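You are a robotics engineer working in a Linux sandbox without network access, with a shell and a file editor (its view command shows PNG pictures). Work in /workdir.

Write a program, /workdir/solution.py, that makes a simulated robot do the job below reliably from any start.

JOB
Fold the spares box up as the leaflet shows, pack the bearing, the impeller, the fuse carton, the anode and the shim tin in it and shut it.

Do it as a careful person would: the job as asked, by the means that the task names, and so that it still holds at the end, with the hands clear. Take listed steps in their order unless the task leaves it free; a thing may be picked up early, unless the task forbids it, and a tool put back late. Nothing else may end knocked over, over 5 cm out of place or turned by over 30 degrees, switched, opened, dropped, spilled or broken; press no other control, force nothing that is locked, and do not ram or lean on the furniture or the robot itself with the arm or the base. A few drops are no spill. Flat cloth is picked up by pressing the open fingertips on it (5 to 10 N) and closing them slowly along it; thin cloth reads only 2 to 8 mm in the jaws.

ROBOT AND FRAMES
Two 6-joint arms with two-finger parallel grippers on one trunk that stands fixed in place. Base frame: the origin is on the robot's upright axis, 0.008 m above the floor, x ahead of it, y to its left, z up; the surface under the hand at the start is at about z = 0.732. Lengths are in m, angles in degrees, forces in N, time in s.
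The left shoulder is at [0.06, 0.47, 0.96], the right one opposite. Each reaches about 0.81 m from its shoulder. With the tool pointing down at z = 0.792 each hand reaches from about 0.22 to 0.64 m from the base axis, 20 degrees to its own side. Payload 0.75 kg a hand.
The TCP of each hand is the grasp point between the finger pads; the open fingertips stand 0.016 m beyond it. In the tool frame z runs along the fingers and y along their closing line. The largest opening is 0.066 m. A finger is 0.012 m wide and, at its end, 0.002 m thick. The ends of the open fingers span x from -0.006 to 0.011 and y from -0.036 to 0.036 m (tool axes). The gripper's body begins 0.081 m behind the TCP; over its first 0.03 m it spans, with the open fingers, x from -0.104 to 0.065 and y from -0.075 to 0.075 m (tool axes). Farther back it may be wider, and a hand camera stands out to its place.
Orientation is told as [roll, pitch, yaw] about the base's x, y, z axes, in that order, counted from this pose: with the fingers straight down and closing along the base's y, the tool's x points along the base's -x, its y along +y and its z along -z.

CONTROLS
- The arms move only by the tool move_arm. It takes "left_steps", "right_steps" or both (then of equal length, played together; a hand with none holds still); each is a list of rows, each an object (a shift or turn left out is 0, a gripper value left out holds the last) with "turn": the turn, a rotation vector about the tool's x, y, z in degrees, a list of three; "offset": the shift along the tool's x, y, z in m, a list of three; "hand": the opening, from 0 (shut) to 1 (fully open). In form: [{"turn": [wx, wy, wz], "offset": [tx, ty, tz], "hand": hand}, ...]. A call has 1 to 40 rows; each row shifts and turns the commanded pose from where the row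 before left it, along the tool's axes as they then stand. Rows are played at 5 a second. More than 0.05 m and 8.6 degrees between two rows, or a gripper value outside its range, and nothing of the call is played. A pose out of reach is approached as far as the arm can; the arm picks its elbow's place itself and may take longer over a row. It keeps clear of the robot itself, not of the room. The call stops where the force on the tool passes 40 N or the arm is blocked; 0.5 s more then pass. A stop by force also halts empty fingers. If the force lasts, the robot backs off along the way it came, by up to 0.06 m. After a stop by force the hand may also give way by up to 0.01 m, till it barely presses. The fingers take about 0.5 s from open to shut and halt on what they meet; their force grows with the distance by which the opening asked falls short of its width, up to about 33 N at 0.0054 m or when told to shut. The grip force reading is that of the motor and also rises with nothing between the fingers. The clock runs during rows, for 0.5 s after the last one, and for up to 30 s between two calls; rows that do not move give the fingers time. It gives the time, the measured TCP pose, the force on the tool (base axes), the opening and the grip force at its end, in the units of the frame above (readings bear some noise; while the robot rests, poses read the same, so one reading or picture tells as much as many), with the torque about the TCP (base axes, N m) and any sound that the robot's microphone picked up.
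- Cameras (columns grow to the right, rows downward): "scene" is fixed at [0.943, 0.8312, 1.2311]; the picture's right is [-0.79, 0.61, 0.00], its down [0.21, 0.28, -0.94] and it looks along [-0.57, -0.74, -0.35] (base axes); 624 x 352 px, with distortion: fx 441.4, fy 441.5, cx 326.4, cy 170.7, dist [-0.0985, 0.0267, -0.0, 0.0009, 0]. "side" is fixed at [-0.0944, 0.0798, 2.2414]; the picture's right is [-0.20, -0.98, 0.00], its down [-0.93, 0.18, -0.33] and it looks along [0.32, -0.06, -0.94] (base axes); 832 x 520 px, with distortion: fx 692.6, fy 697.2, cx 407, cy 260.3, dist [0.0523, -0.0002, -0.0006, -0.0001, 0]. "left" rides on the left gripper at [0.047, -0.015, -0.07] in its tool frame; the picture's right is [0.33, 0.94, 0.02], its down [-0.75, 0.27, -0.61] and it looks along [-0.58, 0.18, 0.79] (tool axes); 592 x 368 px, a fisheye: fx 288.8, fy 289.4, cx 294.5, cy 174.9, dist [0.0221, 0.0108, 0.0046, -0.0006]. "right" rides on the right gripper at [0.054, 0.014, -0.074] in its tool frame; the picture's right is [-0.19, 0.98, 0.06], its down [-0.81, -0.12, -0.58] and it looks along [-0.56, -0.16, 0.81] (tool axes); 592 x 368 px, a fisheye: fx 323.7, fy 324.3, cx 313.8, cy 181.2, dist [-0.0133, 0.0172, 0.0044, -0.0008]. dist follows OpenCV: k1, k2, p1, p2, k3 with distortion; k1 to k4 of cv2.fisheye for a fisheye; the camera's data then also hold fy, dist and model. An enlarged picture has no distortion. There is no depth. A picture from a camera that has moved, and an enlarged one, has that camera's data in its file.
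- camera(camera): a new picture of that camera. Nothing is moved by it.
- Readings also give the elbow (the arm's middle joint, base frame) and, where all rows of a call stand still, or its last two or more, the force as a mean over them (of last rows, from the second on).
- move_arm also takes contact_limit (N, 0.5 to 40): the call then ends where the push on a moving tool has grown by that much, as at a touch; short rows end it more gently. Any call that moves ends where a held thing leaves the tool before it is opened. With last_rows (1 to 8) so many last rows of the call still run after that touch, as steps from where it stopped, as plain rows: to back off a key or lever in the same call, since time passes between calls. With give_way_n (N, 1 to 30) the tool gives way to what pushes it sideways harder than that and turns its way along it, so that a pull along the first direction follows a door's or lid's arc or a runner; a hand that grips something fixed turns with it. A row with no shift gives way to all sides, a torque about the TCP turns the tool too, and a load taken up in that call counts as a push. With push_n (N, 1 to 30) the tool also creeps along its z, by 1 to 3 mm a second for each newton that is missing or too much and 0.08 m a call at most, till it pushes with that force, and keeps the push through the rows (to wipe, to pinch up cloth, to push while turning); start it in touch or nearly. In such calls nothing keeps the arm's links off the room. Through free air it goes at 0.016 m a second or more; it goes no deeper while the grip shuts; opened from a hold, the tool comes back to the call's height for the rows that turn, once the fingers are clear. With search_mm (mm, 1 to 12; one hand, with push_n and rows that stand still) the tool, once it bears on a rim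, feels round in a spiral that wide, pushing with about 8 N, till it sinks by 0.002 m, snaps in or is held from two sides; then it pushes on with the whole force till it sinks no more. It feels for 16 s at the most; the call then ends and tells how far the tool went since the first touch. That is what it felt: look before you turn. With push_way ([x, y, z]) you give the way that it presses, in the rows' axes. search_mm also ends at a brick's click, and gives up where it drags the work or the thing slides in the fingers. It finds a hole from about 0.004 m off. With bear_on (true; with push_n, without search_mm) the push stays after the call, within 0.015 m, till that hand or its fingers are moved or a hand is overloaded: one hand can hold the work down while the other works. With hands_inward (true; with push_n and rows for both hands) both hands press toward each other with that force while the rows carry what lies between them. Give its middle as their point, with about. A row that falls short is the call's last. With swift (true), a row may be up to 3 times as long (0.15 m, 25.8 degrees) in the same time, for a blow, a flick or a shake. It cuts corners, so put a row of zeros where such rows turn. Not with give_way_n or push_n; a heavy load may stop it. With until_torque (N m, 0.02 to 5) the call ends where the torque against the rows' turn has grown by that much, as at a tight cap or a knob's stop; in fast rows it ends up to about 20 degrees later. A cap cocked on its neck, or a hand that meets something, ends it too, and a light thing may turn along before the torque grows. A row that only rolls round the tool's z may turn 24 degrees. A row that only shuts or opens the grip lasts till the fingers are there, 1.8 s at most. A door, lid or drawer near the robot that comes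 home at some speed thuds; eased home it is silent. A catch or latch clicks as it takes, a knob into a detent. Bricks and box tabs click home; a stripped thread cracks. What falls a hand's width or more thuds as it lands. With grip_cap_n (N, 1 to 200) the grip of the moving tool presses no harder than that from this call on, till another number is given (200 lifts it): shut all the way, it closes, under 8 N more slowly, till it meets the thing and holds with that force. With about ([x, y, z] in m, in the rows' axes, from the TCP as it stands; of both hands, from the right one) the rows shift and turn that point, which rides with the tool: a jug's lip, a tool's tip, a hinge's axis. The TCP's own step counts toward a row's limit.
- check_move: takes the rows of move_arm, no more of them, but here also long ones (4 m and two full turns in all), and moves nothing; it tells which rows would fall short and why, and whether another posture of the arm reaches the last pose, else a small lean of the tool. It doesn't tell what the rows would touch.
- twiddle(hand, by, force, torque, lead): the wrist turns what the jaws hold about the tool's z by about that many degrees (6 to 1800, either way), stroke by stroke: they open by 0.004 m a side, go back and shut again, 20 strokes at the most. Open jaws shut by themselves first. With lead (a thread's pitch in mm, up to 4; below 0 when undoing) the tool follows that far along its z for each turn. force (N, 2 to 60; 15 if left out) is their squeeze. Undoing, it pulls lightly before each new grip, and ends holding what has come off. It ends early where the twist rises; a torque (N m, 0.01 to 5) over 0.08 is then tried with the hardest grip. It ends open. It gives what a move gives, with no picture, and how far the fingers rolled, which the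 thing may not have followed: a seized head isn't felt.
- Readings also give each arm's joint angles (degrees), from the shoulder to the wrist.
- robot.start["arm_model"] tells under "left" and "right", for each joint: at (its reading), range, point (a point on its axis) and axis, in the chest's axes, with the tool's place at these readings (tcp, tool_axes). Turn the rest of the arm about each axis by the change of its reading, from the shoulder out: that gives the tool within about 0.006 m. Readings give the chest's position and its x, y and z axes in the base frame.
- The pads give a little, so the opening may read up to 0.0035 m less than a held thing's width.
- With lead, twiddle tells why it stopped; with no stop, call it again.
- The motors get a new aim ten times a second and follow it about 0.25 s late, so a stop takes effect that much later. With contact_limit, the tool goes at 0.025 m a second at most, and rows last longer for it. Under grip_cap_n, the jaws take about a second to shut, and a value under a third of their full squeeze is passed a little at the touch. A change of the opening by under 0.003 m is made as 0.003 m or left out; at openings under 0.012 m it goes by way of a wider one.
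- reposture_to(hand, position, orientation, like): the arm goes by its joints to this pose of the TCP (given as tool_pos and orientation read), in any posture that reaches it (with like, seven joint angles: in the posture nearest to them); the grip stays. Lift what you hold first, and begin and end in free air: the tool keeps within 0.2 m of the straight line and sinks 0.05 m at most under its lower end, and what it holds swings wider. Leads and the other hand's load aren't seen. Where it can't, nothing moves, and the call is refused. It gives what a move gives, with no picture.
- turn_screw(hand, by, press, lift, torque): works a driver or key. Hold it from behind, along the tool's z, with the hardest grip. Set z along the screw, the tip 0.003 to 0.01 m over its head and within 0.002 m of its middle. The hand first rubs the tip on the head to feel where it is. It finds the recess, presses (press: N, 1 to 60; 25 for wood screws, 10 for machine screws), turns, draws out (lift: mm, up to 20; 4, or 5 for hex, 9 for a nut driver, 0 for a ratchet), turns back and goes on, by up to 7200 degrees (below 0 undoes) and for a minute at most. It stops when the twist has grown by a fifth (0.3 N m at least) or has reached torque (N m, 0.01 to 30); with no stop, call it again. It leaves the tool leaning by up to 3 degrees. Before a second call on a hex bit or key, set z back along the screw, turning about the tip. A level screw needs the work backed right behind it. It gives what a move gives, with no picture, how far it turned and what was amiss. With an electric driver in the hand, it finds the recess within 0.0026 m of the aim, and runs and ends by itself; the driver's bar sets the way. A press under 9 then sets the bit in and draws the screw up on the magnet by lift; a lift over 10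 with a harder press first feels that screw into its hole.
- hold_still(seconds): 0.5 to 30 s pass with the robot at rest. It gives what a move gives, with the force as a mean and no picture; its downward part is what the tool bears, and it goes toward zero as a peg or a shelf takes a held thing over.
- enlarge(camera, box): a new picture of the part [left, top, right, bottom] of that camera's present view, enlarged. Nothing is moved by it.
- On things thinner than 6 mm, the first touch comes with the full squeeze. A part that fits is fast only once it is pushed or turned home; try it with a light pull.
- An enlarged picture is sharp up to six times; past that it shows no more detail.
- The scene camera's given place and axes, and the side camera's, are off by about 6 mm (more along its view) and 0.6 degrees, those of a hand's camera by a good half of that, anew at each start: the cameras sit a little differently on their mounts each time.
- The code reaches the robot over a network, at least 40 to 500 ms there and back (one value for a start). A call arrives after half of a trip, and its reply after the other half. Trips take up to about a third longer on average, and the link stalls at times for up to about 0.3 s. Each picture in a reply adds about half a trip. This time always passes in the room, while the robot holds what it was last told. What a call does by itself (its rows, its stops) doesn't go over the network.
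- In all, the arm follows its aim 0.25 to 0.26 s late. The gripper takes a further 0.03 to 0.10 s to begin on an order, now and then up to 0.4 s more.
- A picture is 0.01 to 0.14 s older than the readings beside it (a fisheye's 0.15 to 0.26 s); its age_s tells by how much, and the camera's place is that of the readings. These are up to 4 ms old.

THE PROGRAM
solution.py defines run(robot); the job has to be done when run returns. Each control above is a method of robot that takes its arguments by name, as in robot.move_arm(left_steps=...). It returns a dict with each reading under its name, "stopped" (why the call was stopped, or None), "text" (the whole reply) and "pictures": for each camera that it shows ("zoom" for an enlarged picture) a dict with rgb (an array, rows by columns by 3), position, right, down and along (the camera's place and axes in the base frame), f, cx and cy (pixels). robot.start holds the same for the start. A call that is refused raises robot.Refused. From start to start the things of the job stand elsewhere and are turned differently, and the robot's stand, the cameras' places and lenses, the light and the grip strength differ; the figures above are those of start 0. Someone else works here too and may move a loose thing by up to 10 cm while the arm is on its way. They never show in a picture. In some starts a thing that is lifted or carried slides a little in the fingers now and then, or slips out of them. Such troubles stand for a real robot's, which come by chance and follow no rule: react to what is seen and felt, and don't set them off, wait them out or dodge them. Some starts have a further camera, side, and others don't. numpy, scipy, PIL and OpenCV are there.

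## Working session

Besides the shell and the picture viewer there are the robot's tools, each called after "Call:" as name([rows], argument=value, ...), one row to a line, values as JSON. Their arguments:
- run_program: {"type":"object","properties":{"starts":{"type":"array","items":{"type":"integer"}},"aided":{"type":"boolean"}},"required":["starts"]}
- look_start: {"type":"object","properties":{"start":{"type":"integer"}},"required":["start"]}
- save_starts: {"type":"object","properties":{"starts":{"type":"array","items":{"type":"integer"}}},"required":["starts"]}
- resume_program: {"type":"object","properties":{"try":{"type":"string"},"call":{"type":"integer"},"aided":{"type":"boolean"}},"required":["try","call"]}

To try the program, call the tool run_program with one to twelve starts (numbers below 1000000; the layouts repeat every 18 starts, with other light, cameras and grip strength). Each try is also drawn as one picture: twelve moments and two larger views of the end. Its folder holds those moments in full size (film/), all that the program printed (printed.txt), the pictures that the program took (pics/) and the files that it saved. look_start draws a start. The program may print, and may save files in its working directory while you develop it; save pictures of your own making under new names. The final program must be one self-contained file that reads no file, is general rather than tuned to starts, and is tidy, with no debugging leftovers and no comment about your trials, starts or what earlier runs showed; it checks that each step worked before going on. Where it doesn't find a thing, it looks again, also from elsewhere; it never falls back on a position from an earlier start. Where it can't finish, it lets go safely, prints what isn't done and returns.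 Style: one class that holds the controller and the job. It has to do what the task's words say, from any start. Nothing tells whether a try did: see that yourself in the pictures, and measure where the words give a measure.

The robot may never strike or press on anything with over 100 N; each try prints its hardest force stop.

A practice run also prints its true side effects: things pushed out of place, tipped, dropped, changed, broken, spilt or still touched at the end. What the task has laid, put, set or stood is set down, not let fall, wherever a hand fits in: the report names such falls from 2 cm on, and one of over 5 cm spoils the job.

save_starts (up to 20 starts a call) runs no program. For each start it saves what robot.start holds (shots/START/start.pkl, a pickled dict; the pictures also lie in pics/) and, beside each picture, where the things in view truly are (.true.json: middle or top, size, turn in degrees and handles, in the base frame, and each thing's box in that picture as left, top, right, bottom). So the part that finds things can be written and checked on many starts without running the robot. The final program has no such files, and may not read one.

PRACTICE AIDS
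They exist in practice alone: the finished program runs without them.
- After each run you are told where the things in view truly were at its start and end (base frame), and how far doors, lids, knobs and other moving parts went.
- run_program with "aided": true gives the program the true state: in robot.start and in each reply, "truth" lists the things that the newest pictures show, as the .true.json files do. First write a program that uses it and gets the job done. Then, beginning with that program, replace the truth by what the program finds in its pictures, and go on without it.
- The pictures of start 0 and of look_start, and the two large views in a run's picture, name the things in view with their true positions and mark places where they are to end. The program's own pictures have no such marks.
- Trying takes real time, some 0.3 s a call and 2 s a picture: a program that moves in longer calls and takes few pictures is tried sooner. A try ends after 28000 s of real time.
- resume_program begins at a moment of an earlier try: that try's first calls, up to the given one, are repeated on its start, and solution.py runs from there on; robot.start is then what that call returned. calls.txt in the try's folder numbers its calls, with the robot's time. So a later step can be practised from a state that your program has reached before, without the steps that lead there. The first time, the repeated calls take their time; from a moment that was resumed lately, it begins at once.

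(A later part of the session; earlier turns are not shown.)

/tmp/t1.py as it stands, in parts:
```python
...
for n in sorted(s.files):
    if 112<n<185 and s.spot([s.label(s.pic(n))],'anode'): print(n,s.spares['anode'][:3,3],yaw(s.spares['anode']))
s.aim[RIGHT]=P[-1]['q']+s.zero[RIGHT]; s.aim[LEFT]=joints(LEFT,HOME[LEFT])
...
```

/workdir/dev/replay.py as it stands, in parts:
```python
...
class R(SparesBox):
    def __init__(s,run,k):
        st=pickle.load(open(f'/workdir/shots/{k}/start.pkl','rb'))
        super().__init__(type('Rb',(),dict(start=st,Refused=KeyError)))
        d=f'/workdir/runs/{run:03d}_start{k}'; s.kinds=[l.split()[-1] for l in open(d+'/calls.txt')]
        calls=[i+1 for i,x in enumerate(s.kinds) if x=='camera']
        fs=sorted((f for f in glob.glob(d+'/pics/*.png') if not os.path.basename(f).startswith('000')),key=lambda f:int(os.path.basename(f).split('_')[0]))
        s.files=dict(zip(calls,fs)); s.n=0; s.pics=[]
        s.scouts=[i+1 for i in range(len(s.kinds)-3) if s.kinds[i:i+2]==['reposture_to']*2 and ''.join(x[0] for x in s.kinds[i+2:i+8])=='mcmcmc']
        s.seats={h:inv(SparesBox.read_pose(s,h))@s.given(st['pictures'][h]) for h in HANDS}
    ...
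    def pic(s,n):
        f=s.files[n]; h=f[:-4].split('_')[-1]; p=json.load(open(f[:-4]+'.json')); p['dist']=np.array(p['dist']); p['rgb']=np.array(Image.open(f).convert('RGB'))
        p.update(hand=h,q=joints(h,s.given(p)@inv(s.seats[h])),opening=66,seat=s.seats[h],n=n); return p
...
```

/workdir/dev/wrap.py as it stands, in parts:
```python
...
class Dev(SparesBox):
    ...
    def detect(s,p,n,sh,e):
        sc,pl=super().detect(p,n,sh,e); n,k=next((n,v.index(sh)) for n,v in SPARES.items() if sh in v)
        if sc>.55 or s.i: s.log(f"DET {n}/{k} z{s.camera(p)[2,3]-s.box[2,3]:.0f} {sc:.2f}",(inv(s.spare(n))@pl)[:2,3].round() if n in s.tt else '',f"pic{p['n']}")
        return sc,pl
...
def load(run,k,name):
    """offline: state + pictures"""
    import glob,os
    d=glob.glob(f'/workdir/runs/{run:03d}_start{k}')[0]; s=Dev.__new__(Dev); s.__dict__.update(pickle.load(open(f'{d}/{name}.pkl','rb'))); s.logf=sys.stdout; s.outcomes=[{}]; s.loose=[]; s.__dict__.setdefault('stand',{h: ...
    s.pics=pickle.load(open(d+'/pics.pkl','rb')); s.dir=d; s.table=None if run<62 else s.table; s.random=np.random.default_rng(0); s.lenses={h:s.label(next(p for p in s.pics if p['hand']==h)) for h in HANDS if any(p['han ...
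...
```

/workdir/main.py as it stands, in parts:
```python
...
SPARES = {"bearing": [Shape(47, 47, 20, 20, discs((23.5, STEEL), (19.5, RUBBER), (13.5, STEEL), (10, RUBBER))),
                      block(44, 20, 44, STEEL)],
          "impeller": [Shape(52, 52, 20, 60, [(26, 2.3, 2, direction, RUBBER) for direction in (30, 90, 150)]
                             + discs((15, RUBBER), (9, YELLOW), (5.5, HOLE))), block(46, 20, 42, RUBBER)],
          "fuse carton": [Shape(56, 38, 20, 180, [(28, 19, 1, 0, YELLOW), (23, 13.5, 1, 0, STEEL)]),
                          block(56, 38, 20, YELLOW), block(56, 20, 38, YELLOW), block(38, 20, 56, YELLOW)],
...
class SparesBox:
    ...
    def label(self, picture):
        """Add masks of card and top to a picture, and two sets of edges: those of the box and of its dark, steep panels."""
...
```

View /tmp/m.png

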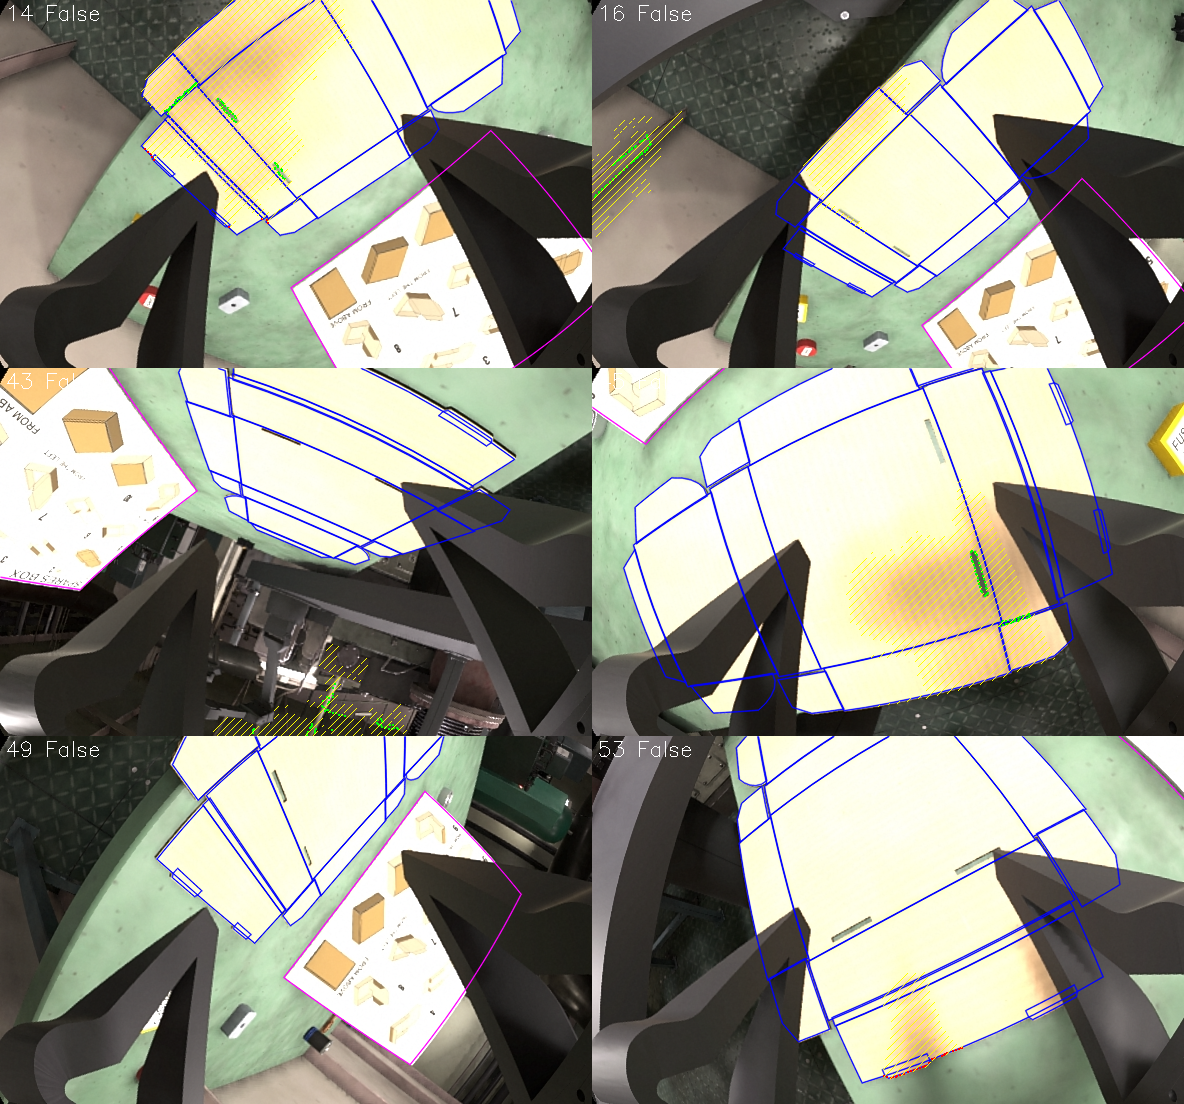

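```bash
cd /workdir && cat > /tmp/t3.py <<'E'
import glob,os,cv2,numpy as np
out=[]
for d in sorted(glob.glob('/workdir/runs/*')):
    if int(os.path.basename(d)[:3])<69: continue
    for h in('left','right'):
        fs=sorted(glob.glob(f'{d}/pics/*_{h}.png'),key=lambda f:int(os.path.basename(f).split('_')[0]))[5:14]
        if len(fs)<9: continue
        v=np.array([cv2.imread(f)[:260:2,100:500:2] for f in fs]).reshape(-1,3)
        out.append((round(float((v[:,2]>=250).mean()),2),round(float((v[:,1]>=250).mean()),2),int(np.percentile(v[:,2],80)),os.path.basename(d),h))
out.sort(reverse=True); print(len(out)); print(*out[:16],sep='\n'); print(sorted(out,key=lambda o:o[2])[:6])
E
python3 /tmp/t3.py; cat > /tmp/t2.py <<'E'
import sys; sys.path.insert(0,'/workdir/dev')
from replay import *
s=R(112,1008); s.__dict__.update(pickle.load(open('/tmp/R1008.pkl','rb')))
for n in sorted(s.files):
    if n<200:
        p=s.label(s.pic(n)); sc,pl=s.detect(p,'anode',SPARES['anode'][0],None)
        if sc>.5: print(n,p['hand'],round(sc,2),pl[:2,3])
E
python3 /tmp/t2.py
```

```text
80
(0.57, 0.51, 255, '112_start164', 'right')
(0.41, 0.07, 255, '107_start337', 'right')
(0.32, 0.03, 255, '108_start180', 'right')
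(0.32, 0.03, 255, '107_start180', 'right')
(0.26, 0.02, 253, '112_start1009', 'left')
(0.19, 0.0, 248, '112_start1013', 'left')
(0.16, 0.06, 246, '107_start338', 'left')
(0.16, 0.01, 245, '112_start157', 'right')
(0.15, 0.01, 247, '112_start1003', 'right')
(0.08, 0.0, 236, '112_start1013', 'right')
(0.06, 0.01, 235, '112_start1003', 'left')
(0.06, 0.01, 231, '103_start327', 'right')
(0.05, 0.01, 233, '107_start344', 'right')
(0.05, 0.01, 227, '103_start328', 'right')
(0.05, 0.0, 230, '112_start1009', 'right')
(0.04, 0.03, 220, '107_start340', 'left')
[(0.0, 0.0, 148, '112_start1016', 'left'), (0.0, 0.0, 153, '112_start1015', 'left'), (0.0, 0.0, 162, '112_start1016', 'right'), (0.0, 0.0, 164, '103_start330', 'right'), (0.01, 0.01, 170, '112_start1008', 'left'), (0.0, 0.0, 177, '112_start1000', 'left')]
23 right 0.8 [ 499.8 -690.1]
49 left 0.55 [ 541.6 -248.8]
61 right 0.82 [ 499.6 -693.9]
65 right 0.81 [ 499.9 -691.8]
69 right 0.83 [ 500.3 -694.2]
73 right 0.82 [ 499.1 -694.9]
75 right 0.9 [ 501.1 -696.2]
85 right 0.52 [ 755.4 -186.1]
96 right 0.59 [ 540.5 -259. ]
123 right 0.51 [ 751.7 -187.4]
141 left 0.52 [ 556.3 -218.4]
174 right 0.51 [ 752.8 -183. ]
180 right 0.52 [ 754.8 -181.5]
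183 left 0.56 [ 749.1 -157.2]
188 right 0.8 [ 499.8 -693.5]
```

```bash
cd /workdir && mkdir -p keep && for r in 112_start164 112_start1008 107_start337 107_start180 107_start338 112_start1016 112_start1009; do cp -r runs/$r keep/; done; sed -i "s#d=f'/workdir/runs/{run:03d}_start{k}';#d=f'/workdir/keep/{run:03d}_start{k}'; d=d if os.path.exists(d) else d.replace('keep','runs');#" dev/replay.py; sed -i 's/112<n<185/n==188/' /tmp/t1.py; python3 /tmp/t1.py
```

```text
0.9362880886426593 [ 355.5 -116.   741.4] 14.662150890382668
188 [ 499.8 -693.5  739.9] 119.99999999999999
q [ 37.7   8.  103.8  12.9  56.7 -91.6] [ 373.4 -182.4  929.6]
16.13450521889213 right 30 [-31.8  60.8  51.1  11.1  89.3  26. ]
lookout [-33.1  63.5  30.8  11.1 106.9  28.1] [ 512.6 -715.7  821.4]
joint(0, 1)=2 anode(1, 0)=2 | 
scene [247. 256. 264. 273. 283. 293. 304. 315. 327. 339. 317. 296. 276. 256. 237. 219. 201. 184. 167. 152. 137. 123. 110.  99.  88.  78.  69.  55.  39.  24.  10.  -1. -12. -23. -36. -29.  -1.   1.  -4.
  -2.  18.  23.  23.]
room [ 76.  72.  69.  65.  61.  58.  54.  50.  47.  43.  42.  41.  40.  38.  37.  36.  35.  34.  33.  32.  30.  29.  28.  27.  26.  25.  24.  22.  21.  20.  10.  -1. -12. -23. -36. -29.  -1.   1.  -4.
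  -2.   7.   2.   2.]
```

```bash
cd /workdir && ls && cmp solution.py solution_109.py && wc -l src/*.py
```

```text
__pycache__
build.py
dev
keep
main.py
main_092.py
pics
runs
shots
solution.py
solution_073.py
solution_092.py
solution_095.py
solution_103.py
solution_105.py
solution_109.py
src
src_092
src_095
src_103
src_105
src_109
start0
   385 src/a_head.py
   312 src/a_strokes.py
   251 src/b_motion.py
   245 src/c_see.py
   175 src/d_look.py
   677 src/e_job.py
  2045 total
```

```bash
cd /workdir && cat src/b_motion.py
```

```text
class SparesBox:
    """The controller and the job. A step that goes wrong raises RuntimeError."""

    def __init__(self, robot):
        self.robot, self.reply = robot, robot.start
        self.aim, self.sent = {}, {}  # joint angles meant, and joint angles commanded for them
        self.way = {hand: np.zeros(6) for hand in HANDS}  # the way each joint moved last
        self.trim = {hand: 0 for hand in HANDS}  # extra shoulder command of a pressing hand
        self.adrift = set(HANDS)  # hands whose commanded pose is known only roughly
        self.zero = {hand: np.zeros(6) for hand in HANDS}  # true joint angles less their readings
        self.mount = {hand: np.eye(4) for hand in HANDS}  # true place of each camera in its given one
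        self.stand = {hand: np.eye(4) for hand in HANDS}  # takes each arm from its given place to its true one
        self.lenses, self.colours = {}, {}  # a sample picture of each camera, and the tints it sees
        self.random = np.random.default_rng(0)
        self.busy = None  # a hand that has to stay where it is, though it neither grips nor presses
        self.box, self.leaflet, self.table, self.spares = None, None, None, {}
        self.shapes, self.upset = {}, set()  # how each spare lies, and those that may have tumbled
        self.packed, self.load = {}, None  # places of spares in the box's frame, and the spare in the jaws
        self.angles, self.loose = dict.fromkeys(PANELS, 0.), []  # fold angles, and the panels that the step may move
        self.surveyed, self.clicked = False, False  # whether the blank has been found, and the tabs have been heard
        self.outcomes = [{}]  # changes of the angles that the arms have to allow for

    # ------------------------------------------------------------ moving

    def call(self, name, **arguments):
        reply = getattr(self.robot, name)(**arguments)
        if "left_tool_pos" in reply:
            self.reply = reply
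        self.clicked |= "click" in reply["text"]
        return reply

    def opening(self, hand):
        return 1000 * self.reply[hand + "_opening"]

    def read_pose(self, hand):
        roll, pitch, heading = self.reply[hand + "_orientation"]
        place = 1000 * np.array(self.reply[hand + "_tool_pos"])
        return at(*place) @ rz(heading) @ ry(pitch) @ rx(roll) @ ry(180) @ TCP_TO_HAND

    def true_joints(self, hand):
        return joints(hand, self.read_pose(hand)) + self.zero[hand]

    def postures(self, hand, poses):
        """Joint angles for poses of the base frame."""
        return joints(hand, inv(self.stand[hand]) @ poses)

    def reached(self, hand):
        return inv(self.box) @ self.stand[hand] @ forward(hand, self.true_joints(hand))

    def aimed(self, hand):
        return inv(self.box) @ self.stand[hand] @ forward(hand, self.aim[hand])

    def command(self, hand, q):
        return q - self.zero[hand] - lag(hand, q, self.way[hand]) + [0, self.trim[hand], 0, 0, 0, 0]

    def anchor(self, hand, q):
        """Give the arm an absolute command in free air, since rows only tell changes."""
        tcp = forward(hand, q) @ inv(TCP_TO_HAND)
        orientation = Rotation.from_matrix((tcp @ ry(180))[:3, :3]).as_euler("xyz", degrees=True)
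        self.call("reposture_to", hand=hand, position=(tcp[:3, 3] / 1000).tolist(), orientation=orientation.tolist(),
                  like=np.insert(q * JOINT_SIGN[hand], 2, 0).tolist())
        self.sent[hand], self.way[hand] = q, np.zeros(6)
        self.aim[hand] = q + self.zero[hand] + lag(hand, q, self.way[hand])
        self.adrift.discard(hand)

    def rows_to(self, hand, command, opening):
        whole = to_vector(inv(forward(hand, self.sent[hand])) @ forward(hand, command))
        count = 1 + int(max(norm(whole[:3]) / 45, norm(whole[3:]) / 8))
        tcps = forward(hand, np.linspace(self.sent[hand], command, count + 1)) @ inv(TCP_TO_HAND)
        self.sent[hand] = command
        grip = {} if opening is None else {"hand": float(np.clip(opening / JAWS, 0, 1))}
        return [{"offset": (v[:3] / 1000).tolist(), "turn": v[3:].tolist(), **grip}
                for v in to_vector(inv(tcps[:-1]) @ tcps[1:])]

    def play(self, hand, path, openings=None, **options):
        """Move through joint angles, a row each, with commands that allow for the joints' lag."""
        waiting = []
        for q, opening in zip(path, np.broadcast_to(openings, len(path))):
            change = q - self.aim[hand]
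            way = np.where(np.abs(change) > .01, np.sign(change), self.way[hand])
            if self.trim[hand]:
                way[1] = 1
            reverses = way[1] != self.way[hand][1] and abs(change[1]) > .17
            self.way[hand] = way
            if reverses:
                waiting.append((self.command(hand, self.aim[hand]), opening))
            waiting.append((self.command(hand, q), opening))
            self.aim[hand] = q
        while waiting:
            rows, owners = [], []
            for index, (command, opening) in enumerate(waiting):
                if len(rows) > 34:
                    break
                rows += self.rows_to(hand, command, opening)
                owners += [index] * (len(rows) - len(owners))
            reply = self.call("move_arm", **{hand + "_steps": rows}, **options)
            stopped = reply["stopped"] or "out of reach" in reply["text"] and f"the {hand} hand does not reach"
            if not stopped:
                waiting = waiting[owners[-1] + 1:]
                continue
            # A stop resets the commands of both hands to where they are.
            for each in HANDS:
                self.sent[each] = joints(each, self.read_pose(each))
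                self.adrift.add(each)
            if self.load or "left the tool" not in stopped:
                self.aim[hand], self.trim[hand] = self.true_joints(hand), 0
                raise RuntimeError(stopped)
            self.play(OTHER[hand], [self.aim[OTHER[hand]]])
            row = next((int(word) for word in stopped.split() if word.isdigit()), 1)
            waiting = waiting[owners[min(max(row, 1), len(owners)) - 1]:]

    def can_follow(self, hand, path):
        return self.joint_room(hand, path).min() > UTMOST and np.abs(np.diff([self.aim[hand], *path], axis=0)).max() < 60

    def go(self, hand, poses, openings=None, step=12, **options):
        """Move in straight lines through poses of the box frame; a list of openings goes with the poses."""
        poses = np.reshape(poses, (-1, 4, 4))
        last, path, marks = self.aimed(hand), [], [0]
        for pose in poses:
            change = to_vector(inv(last) @ pose)
            count = int(max(1, np.ceil(norm(change[:3]) / step - .01), np.ceil(norm(change[3:]) / 6.5)))
            path += [last @ from_vector(change * (i + 1) / count) for i in range(count)]
            marks.append(len(path))
            last = pose
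        if np.ndim(openings):
            openings = np.interp(np.arange(len(path)) + 1, marks, np.r_[self.opening(hand), openings])
        path = self.postures(hand, self.box @ np.array(path))
        require(self.can_follow(hand, path), f"the {hand} hand does not reach")
        self.play(hand, path, openings, **options)

    def grip(self, hand, opening, force=200):
        self.play(hand, [self.aim[hand]], opening, grip_cap_n=force)
        return self.opening(hand)

    def give(self, hand):
        """Degrees by which the shoulder yields to a newton under the fingertips."""
        return norm((forward(hand, self.aim[hand])[:3, 3] - SHOULDER[hand])[:2]) / SHOULDER_STIFFNESS

    def deflection(self, hand):
        """How far each joint is from where it would rest in free air."""
        return joints(hand, self.read_pose(hand)) - self.sent[hand] - lag(hand, self.aim[hand], self.way[hand])

    def set_press(self, hand, force):
        """Press down by the shoulder alone from the next move on; a lower Cartesian aim would drag the card."""
        self.trim[hand] = force * self.give(hand) + .3 if force else 0

    def press(self, hand, force):
        self.set_press(hand, force)
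        for _ in range(4):
            self.play(hand, [self.aim[hand]])
            missing = force * self.give(hand) + self.deflection(hand)[1]
            if missing < .17:
                return
            self.trim[hand] += 1.15 * missing
        raise RuntimeError(f"the {hand} hand finds nothing to press on")

    def rise(self, hand, height, opening=None):
        """Lift the hand to that height: straight up, or else by the shoulder alone."""
        self.set_press(hand, 0)
        lift = height - self.aimed(hand)[2, 3]
        if lift > 8:
            lifts = np.linspace(0, lift, 2 + int(lift / 20))[1:]
            path = self.postures(hand, self.box @ at(z=lifts) @ self.aimed(hand))
            if not self.can_follow(hand, path):
                path = self.aim[hand] - np.outer(lifts, [0, .1, 0, 0, 0, 0])
            self.play(hand, path, opening)

    # ------------------------------------------------------------ planning

    def joint_room(self, hand, q):
        read = q - self.zero[hand]
        return np.minimum(3 * np.minimum(read - JOINT_LOW, JOINT_HIGH - read).min(-1), read[..., 2] - JOINT_LOW[2])

    def scene_distance(self, points):
        """Distance from the leaflet, the stand behind it, and the ribs of the wall at the top's right end."""
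        width, height = LEAFLET_SIZE
        local = apply(inv(self.leaflet), points)
        return np.min([beyond(apply(ry(-LEAFLET_LEAN), local), (0, -width / 2, -20), (200, width / 2, height)),
                       beyond(local, *REAR_STAND), local[..., 1] - self.table[0, 1] - RIB_DEPTH], 0)

    def room(self, hand, q, opening=JAWS, alone=True, off_box=False, loaded=False):
        """Least margin of the arm at these joint angles: to its limits, the robot, the top and what stands there."""
        given, radii = balls(hand, q, opening, loaded)
        centres = apply(self.stand[hand], given)
        height = centres[..., 2] - self.box[2, 3]
        commanded, _ = balls(hand, q - self.zero[hand], opening, loaded)
        gaps = [beyond(centres, *PLATE) - 4, beyond(commanded, *PLATE) - 18,
                np.maximum(norm((commanded - SHOULDER[hand])[..., :2]) - TURRET[0], commanded[..., 2] - TURRET[1]),
                np.where(np.arange(len(radii)) < 8, np.inf, height)]
        if self.leaflet is not None:
            gaps.append(self.scene_distance(centres))
        for place in [*self.spares.values(), *(self.box @ slot for slot in self.packed.values() if off_box)]:
            gaps.append(np.maximum(norm(centres[..., :2] - place[:2, 3]) - 28, height - 21))
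        for changes in self.outcomes if off_box else ():
            gaps.append(box_distance(apply(inv(self.box), centres), {**self.angles, **changes}, PIECES[1:]))
        margin = np.minimum((np.min(gaps, 0) - radii).min(-1), self.joint_room(hand, q))
        return margin if alone else np.minimum(margin, self.gap_to_other(hand, given, radii) - 10)

    def gap_to_other(self, hand, centres, radii):
        others, sizes = balls(OTHER[hand], self.aim[OTHER[hand]], self.opening(OTHER[hand]))
        return ((norm(centres[..., None, :] - others) - sizes).min(-1) - radii).min(-1)

    def margins(self, hand, paths, boxes, opening=JAWS, **context):
        """Least margin of each path (choices, poses) with the box at each place."""
        q = self.postures(hand, boxes[..., None, None, :, :] @ paths)
        wraps = np.abs(np.diff(q, axis=-2)).max((-1, -2), initial=0) > 150
        return np.minimum(self.room(hand, q, opening, **context).min(-1), 25) - 100 * wraps

    def merits(self, hand, paths, boxes, opening=JAWS, **context):
        return self.margins(hand, paths, boxes, opening, **context) - np.linspace(0, 5, len(paths))

    def choose(self, hand, paths, opening=JAWS):
        """The variant of a stroke that leaves the arm the most room; the other hand makes way if it is free."""
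        other = OTHER[hand]
        free = not self.trim[other] and self.busy != other and self.opening(other) > 15
        merits = self.merits(hand, paths, self.box, opening, alone=free)
        require(merits.max() > -10, f"there is no room for the {hand} hand")
        path = paths[merits.argmax()]
        if free and self.gap_to_other(hand, *balls(hand, self.postures(hand, self.box @ path), JAWS)).min() < 45:
            self.park(other)
        return path

    def choose_hand(self, paths):
        hand = max(HANDS[::-1], key=lambda each: self.merits(each, paths, self.box).max())
        return hand, self.choose(hand, paths)

    def travel(self, hand, pose, opening=JAWS):
        """Go to a pose of the box frame by the shortest route through free air; an opening of None keeps the grip."""
        self.set_press(hand, 0)
        start, end = self.box @ self.aimed(hand), self.box @ pose
        require(self.joint_room(hand, self.postures(hand, end)) > UTMOST, f"the {hand} hand does not reach")
        routes = []
        for lift in (0, 25, 55, 95, 145, 200):
            high_start, high_end = (at(z=max(start[2, 3], end[2, 3]) + lift - each[2, 3]) @ each for each in (start, end))
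            for via in ([high_start], [high_end], [high_start, high_end], [high_start, HOME[hand], high_end]):
                stops = self.postures(hand, np.array([start, *via, end]))
                path = np.vstack([np.linspace(a, b, 1 + int(np.ceil(norm((b - a) * [2, 2, 1.5, 1, 1, 1]) / 7)))[1:]
                                  for a, b in zip(stops, stops[1:])] + [stops[-1:]])
                margin = self.room(hand, path, max(opening or 0, self.opening(hand)), alone=False, off_box=True,
                                   loaded=opening is None)
                margin = np.minimum(margin, forward(hand, path)[:, 2, 3] - self.box[2, 3] - 15)
                routes.append((len(path) + (np.maximum(22 - margin, 0) ** 2).sum() / 10, path))
        if hand in self.adrift or np.abs(self.deflection(hand) / [.5, 1.3, .9, 1, 1, 1]).max() > 1:
            with suppress(self.robot.Refused):
                self.anchor(hand, self.sent[hand])
        self.play(hand, min(routes, key=lambda route: route[0])[1], opening)

    def park(self, hand):
        if norm(forward(hand, self.aim[hand])[:3, 3] - HOME[hand][:3, 3]) > 30:
            self.travel(hand, inv(self.box) @ HOME[hand])
```

```bash
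cd /workdir && cmp solution.py solution_109.py && diff -r src src_109 && cat /tmp/t1.py && ls /tmp/*.pkl
```

```text
import sys; sys.path.insert(0,'/workdir/dev')
from replay import *
s=R(112,1008); s.__dict__.update(pickle.load(open('/tmp/R1008.pkl','rb')))
s.angles.update(FRONT_FOLDED); s.angles.update({'far back ear':95,'near back ear':95,'back wall':35,'far wing':93,'near wing':93,'flap':50})
s.box=at(352,-108,s.box[2,3])@rz(16)
P=[s.label(s.pic(n)) for n in (659,661,663)]
print(s.estimate(P,{}),s.box[:3,3],yaw(s.box))
for n in ('bearing','impeller','fuse carton'):
    s.spot(P,n,s.box); s.packed[n]=inv(s.box)@s.spares.pop(n)
s.spares['shim tin']=at(483,43,s.box[2,3])
for n in sorted(s.files):
    if n==188 and s.spot([s.label(s.pic(n))],'anode'): print(n,s.spares['anode'][:3,3],yaw(s.spares['anode']))
s.aim[RIGHT]=P[-1]['q']+s.zero[RIGHT]; s.aim[LEFT]=joints(LEFT,HOME[LEFT])
print('q',s.aim[RIGHT],forward(RIGHT,s.aim[RIGHT])[:3,3])
pickle.dump({k:v for k,v in s.__dict__.items() if k not in('robot','pics')},open('/tmp/S1008.pkl','wb'))
name='anode'
taken = [norm((SLOTS - place)[:, :2, 3]).argmin() for place in s.packed.values()]
T=SLOTS[[k for k in range(len(SLOTS)) if k not in taken]]
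m,h,span,a,b=s.plan_transfer(name,T); print(m,h,span,s.postures(h,s.box@a))
L=s.lookout(h,a); print('lookout',s.postures(h,s.box@L),(s.box@L)[:3,3]); why(s,h,[np.array([L,a])])
s.deflection=lambda h:np.zeros(6)
def play(h,path,o):
    c,r=balls(h,path,66); c=apply(s.stand[h],c)
    print('scene',(s.scene_distance(c)-r).min(-1).round()); print('room',s.room(h,path,66,alone=False,off_box=True).round())
s.play=play
SparesBox.travel(s,h,L)
/tmp/A.pkl
/tmp/E.pkl
/tmp/R1008.pkl
/tmp/R164.pkl
/tmp/S1008.pkl
/tmp/V.pkl
/tmp/cal.pkl
/tmp/r0.pkl
/tmp/r1.pkl
/tmp/tumb.pkl
```

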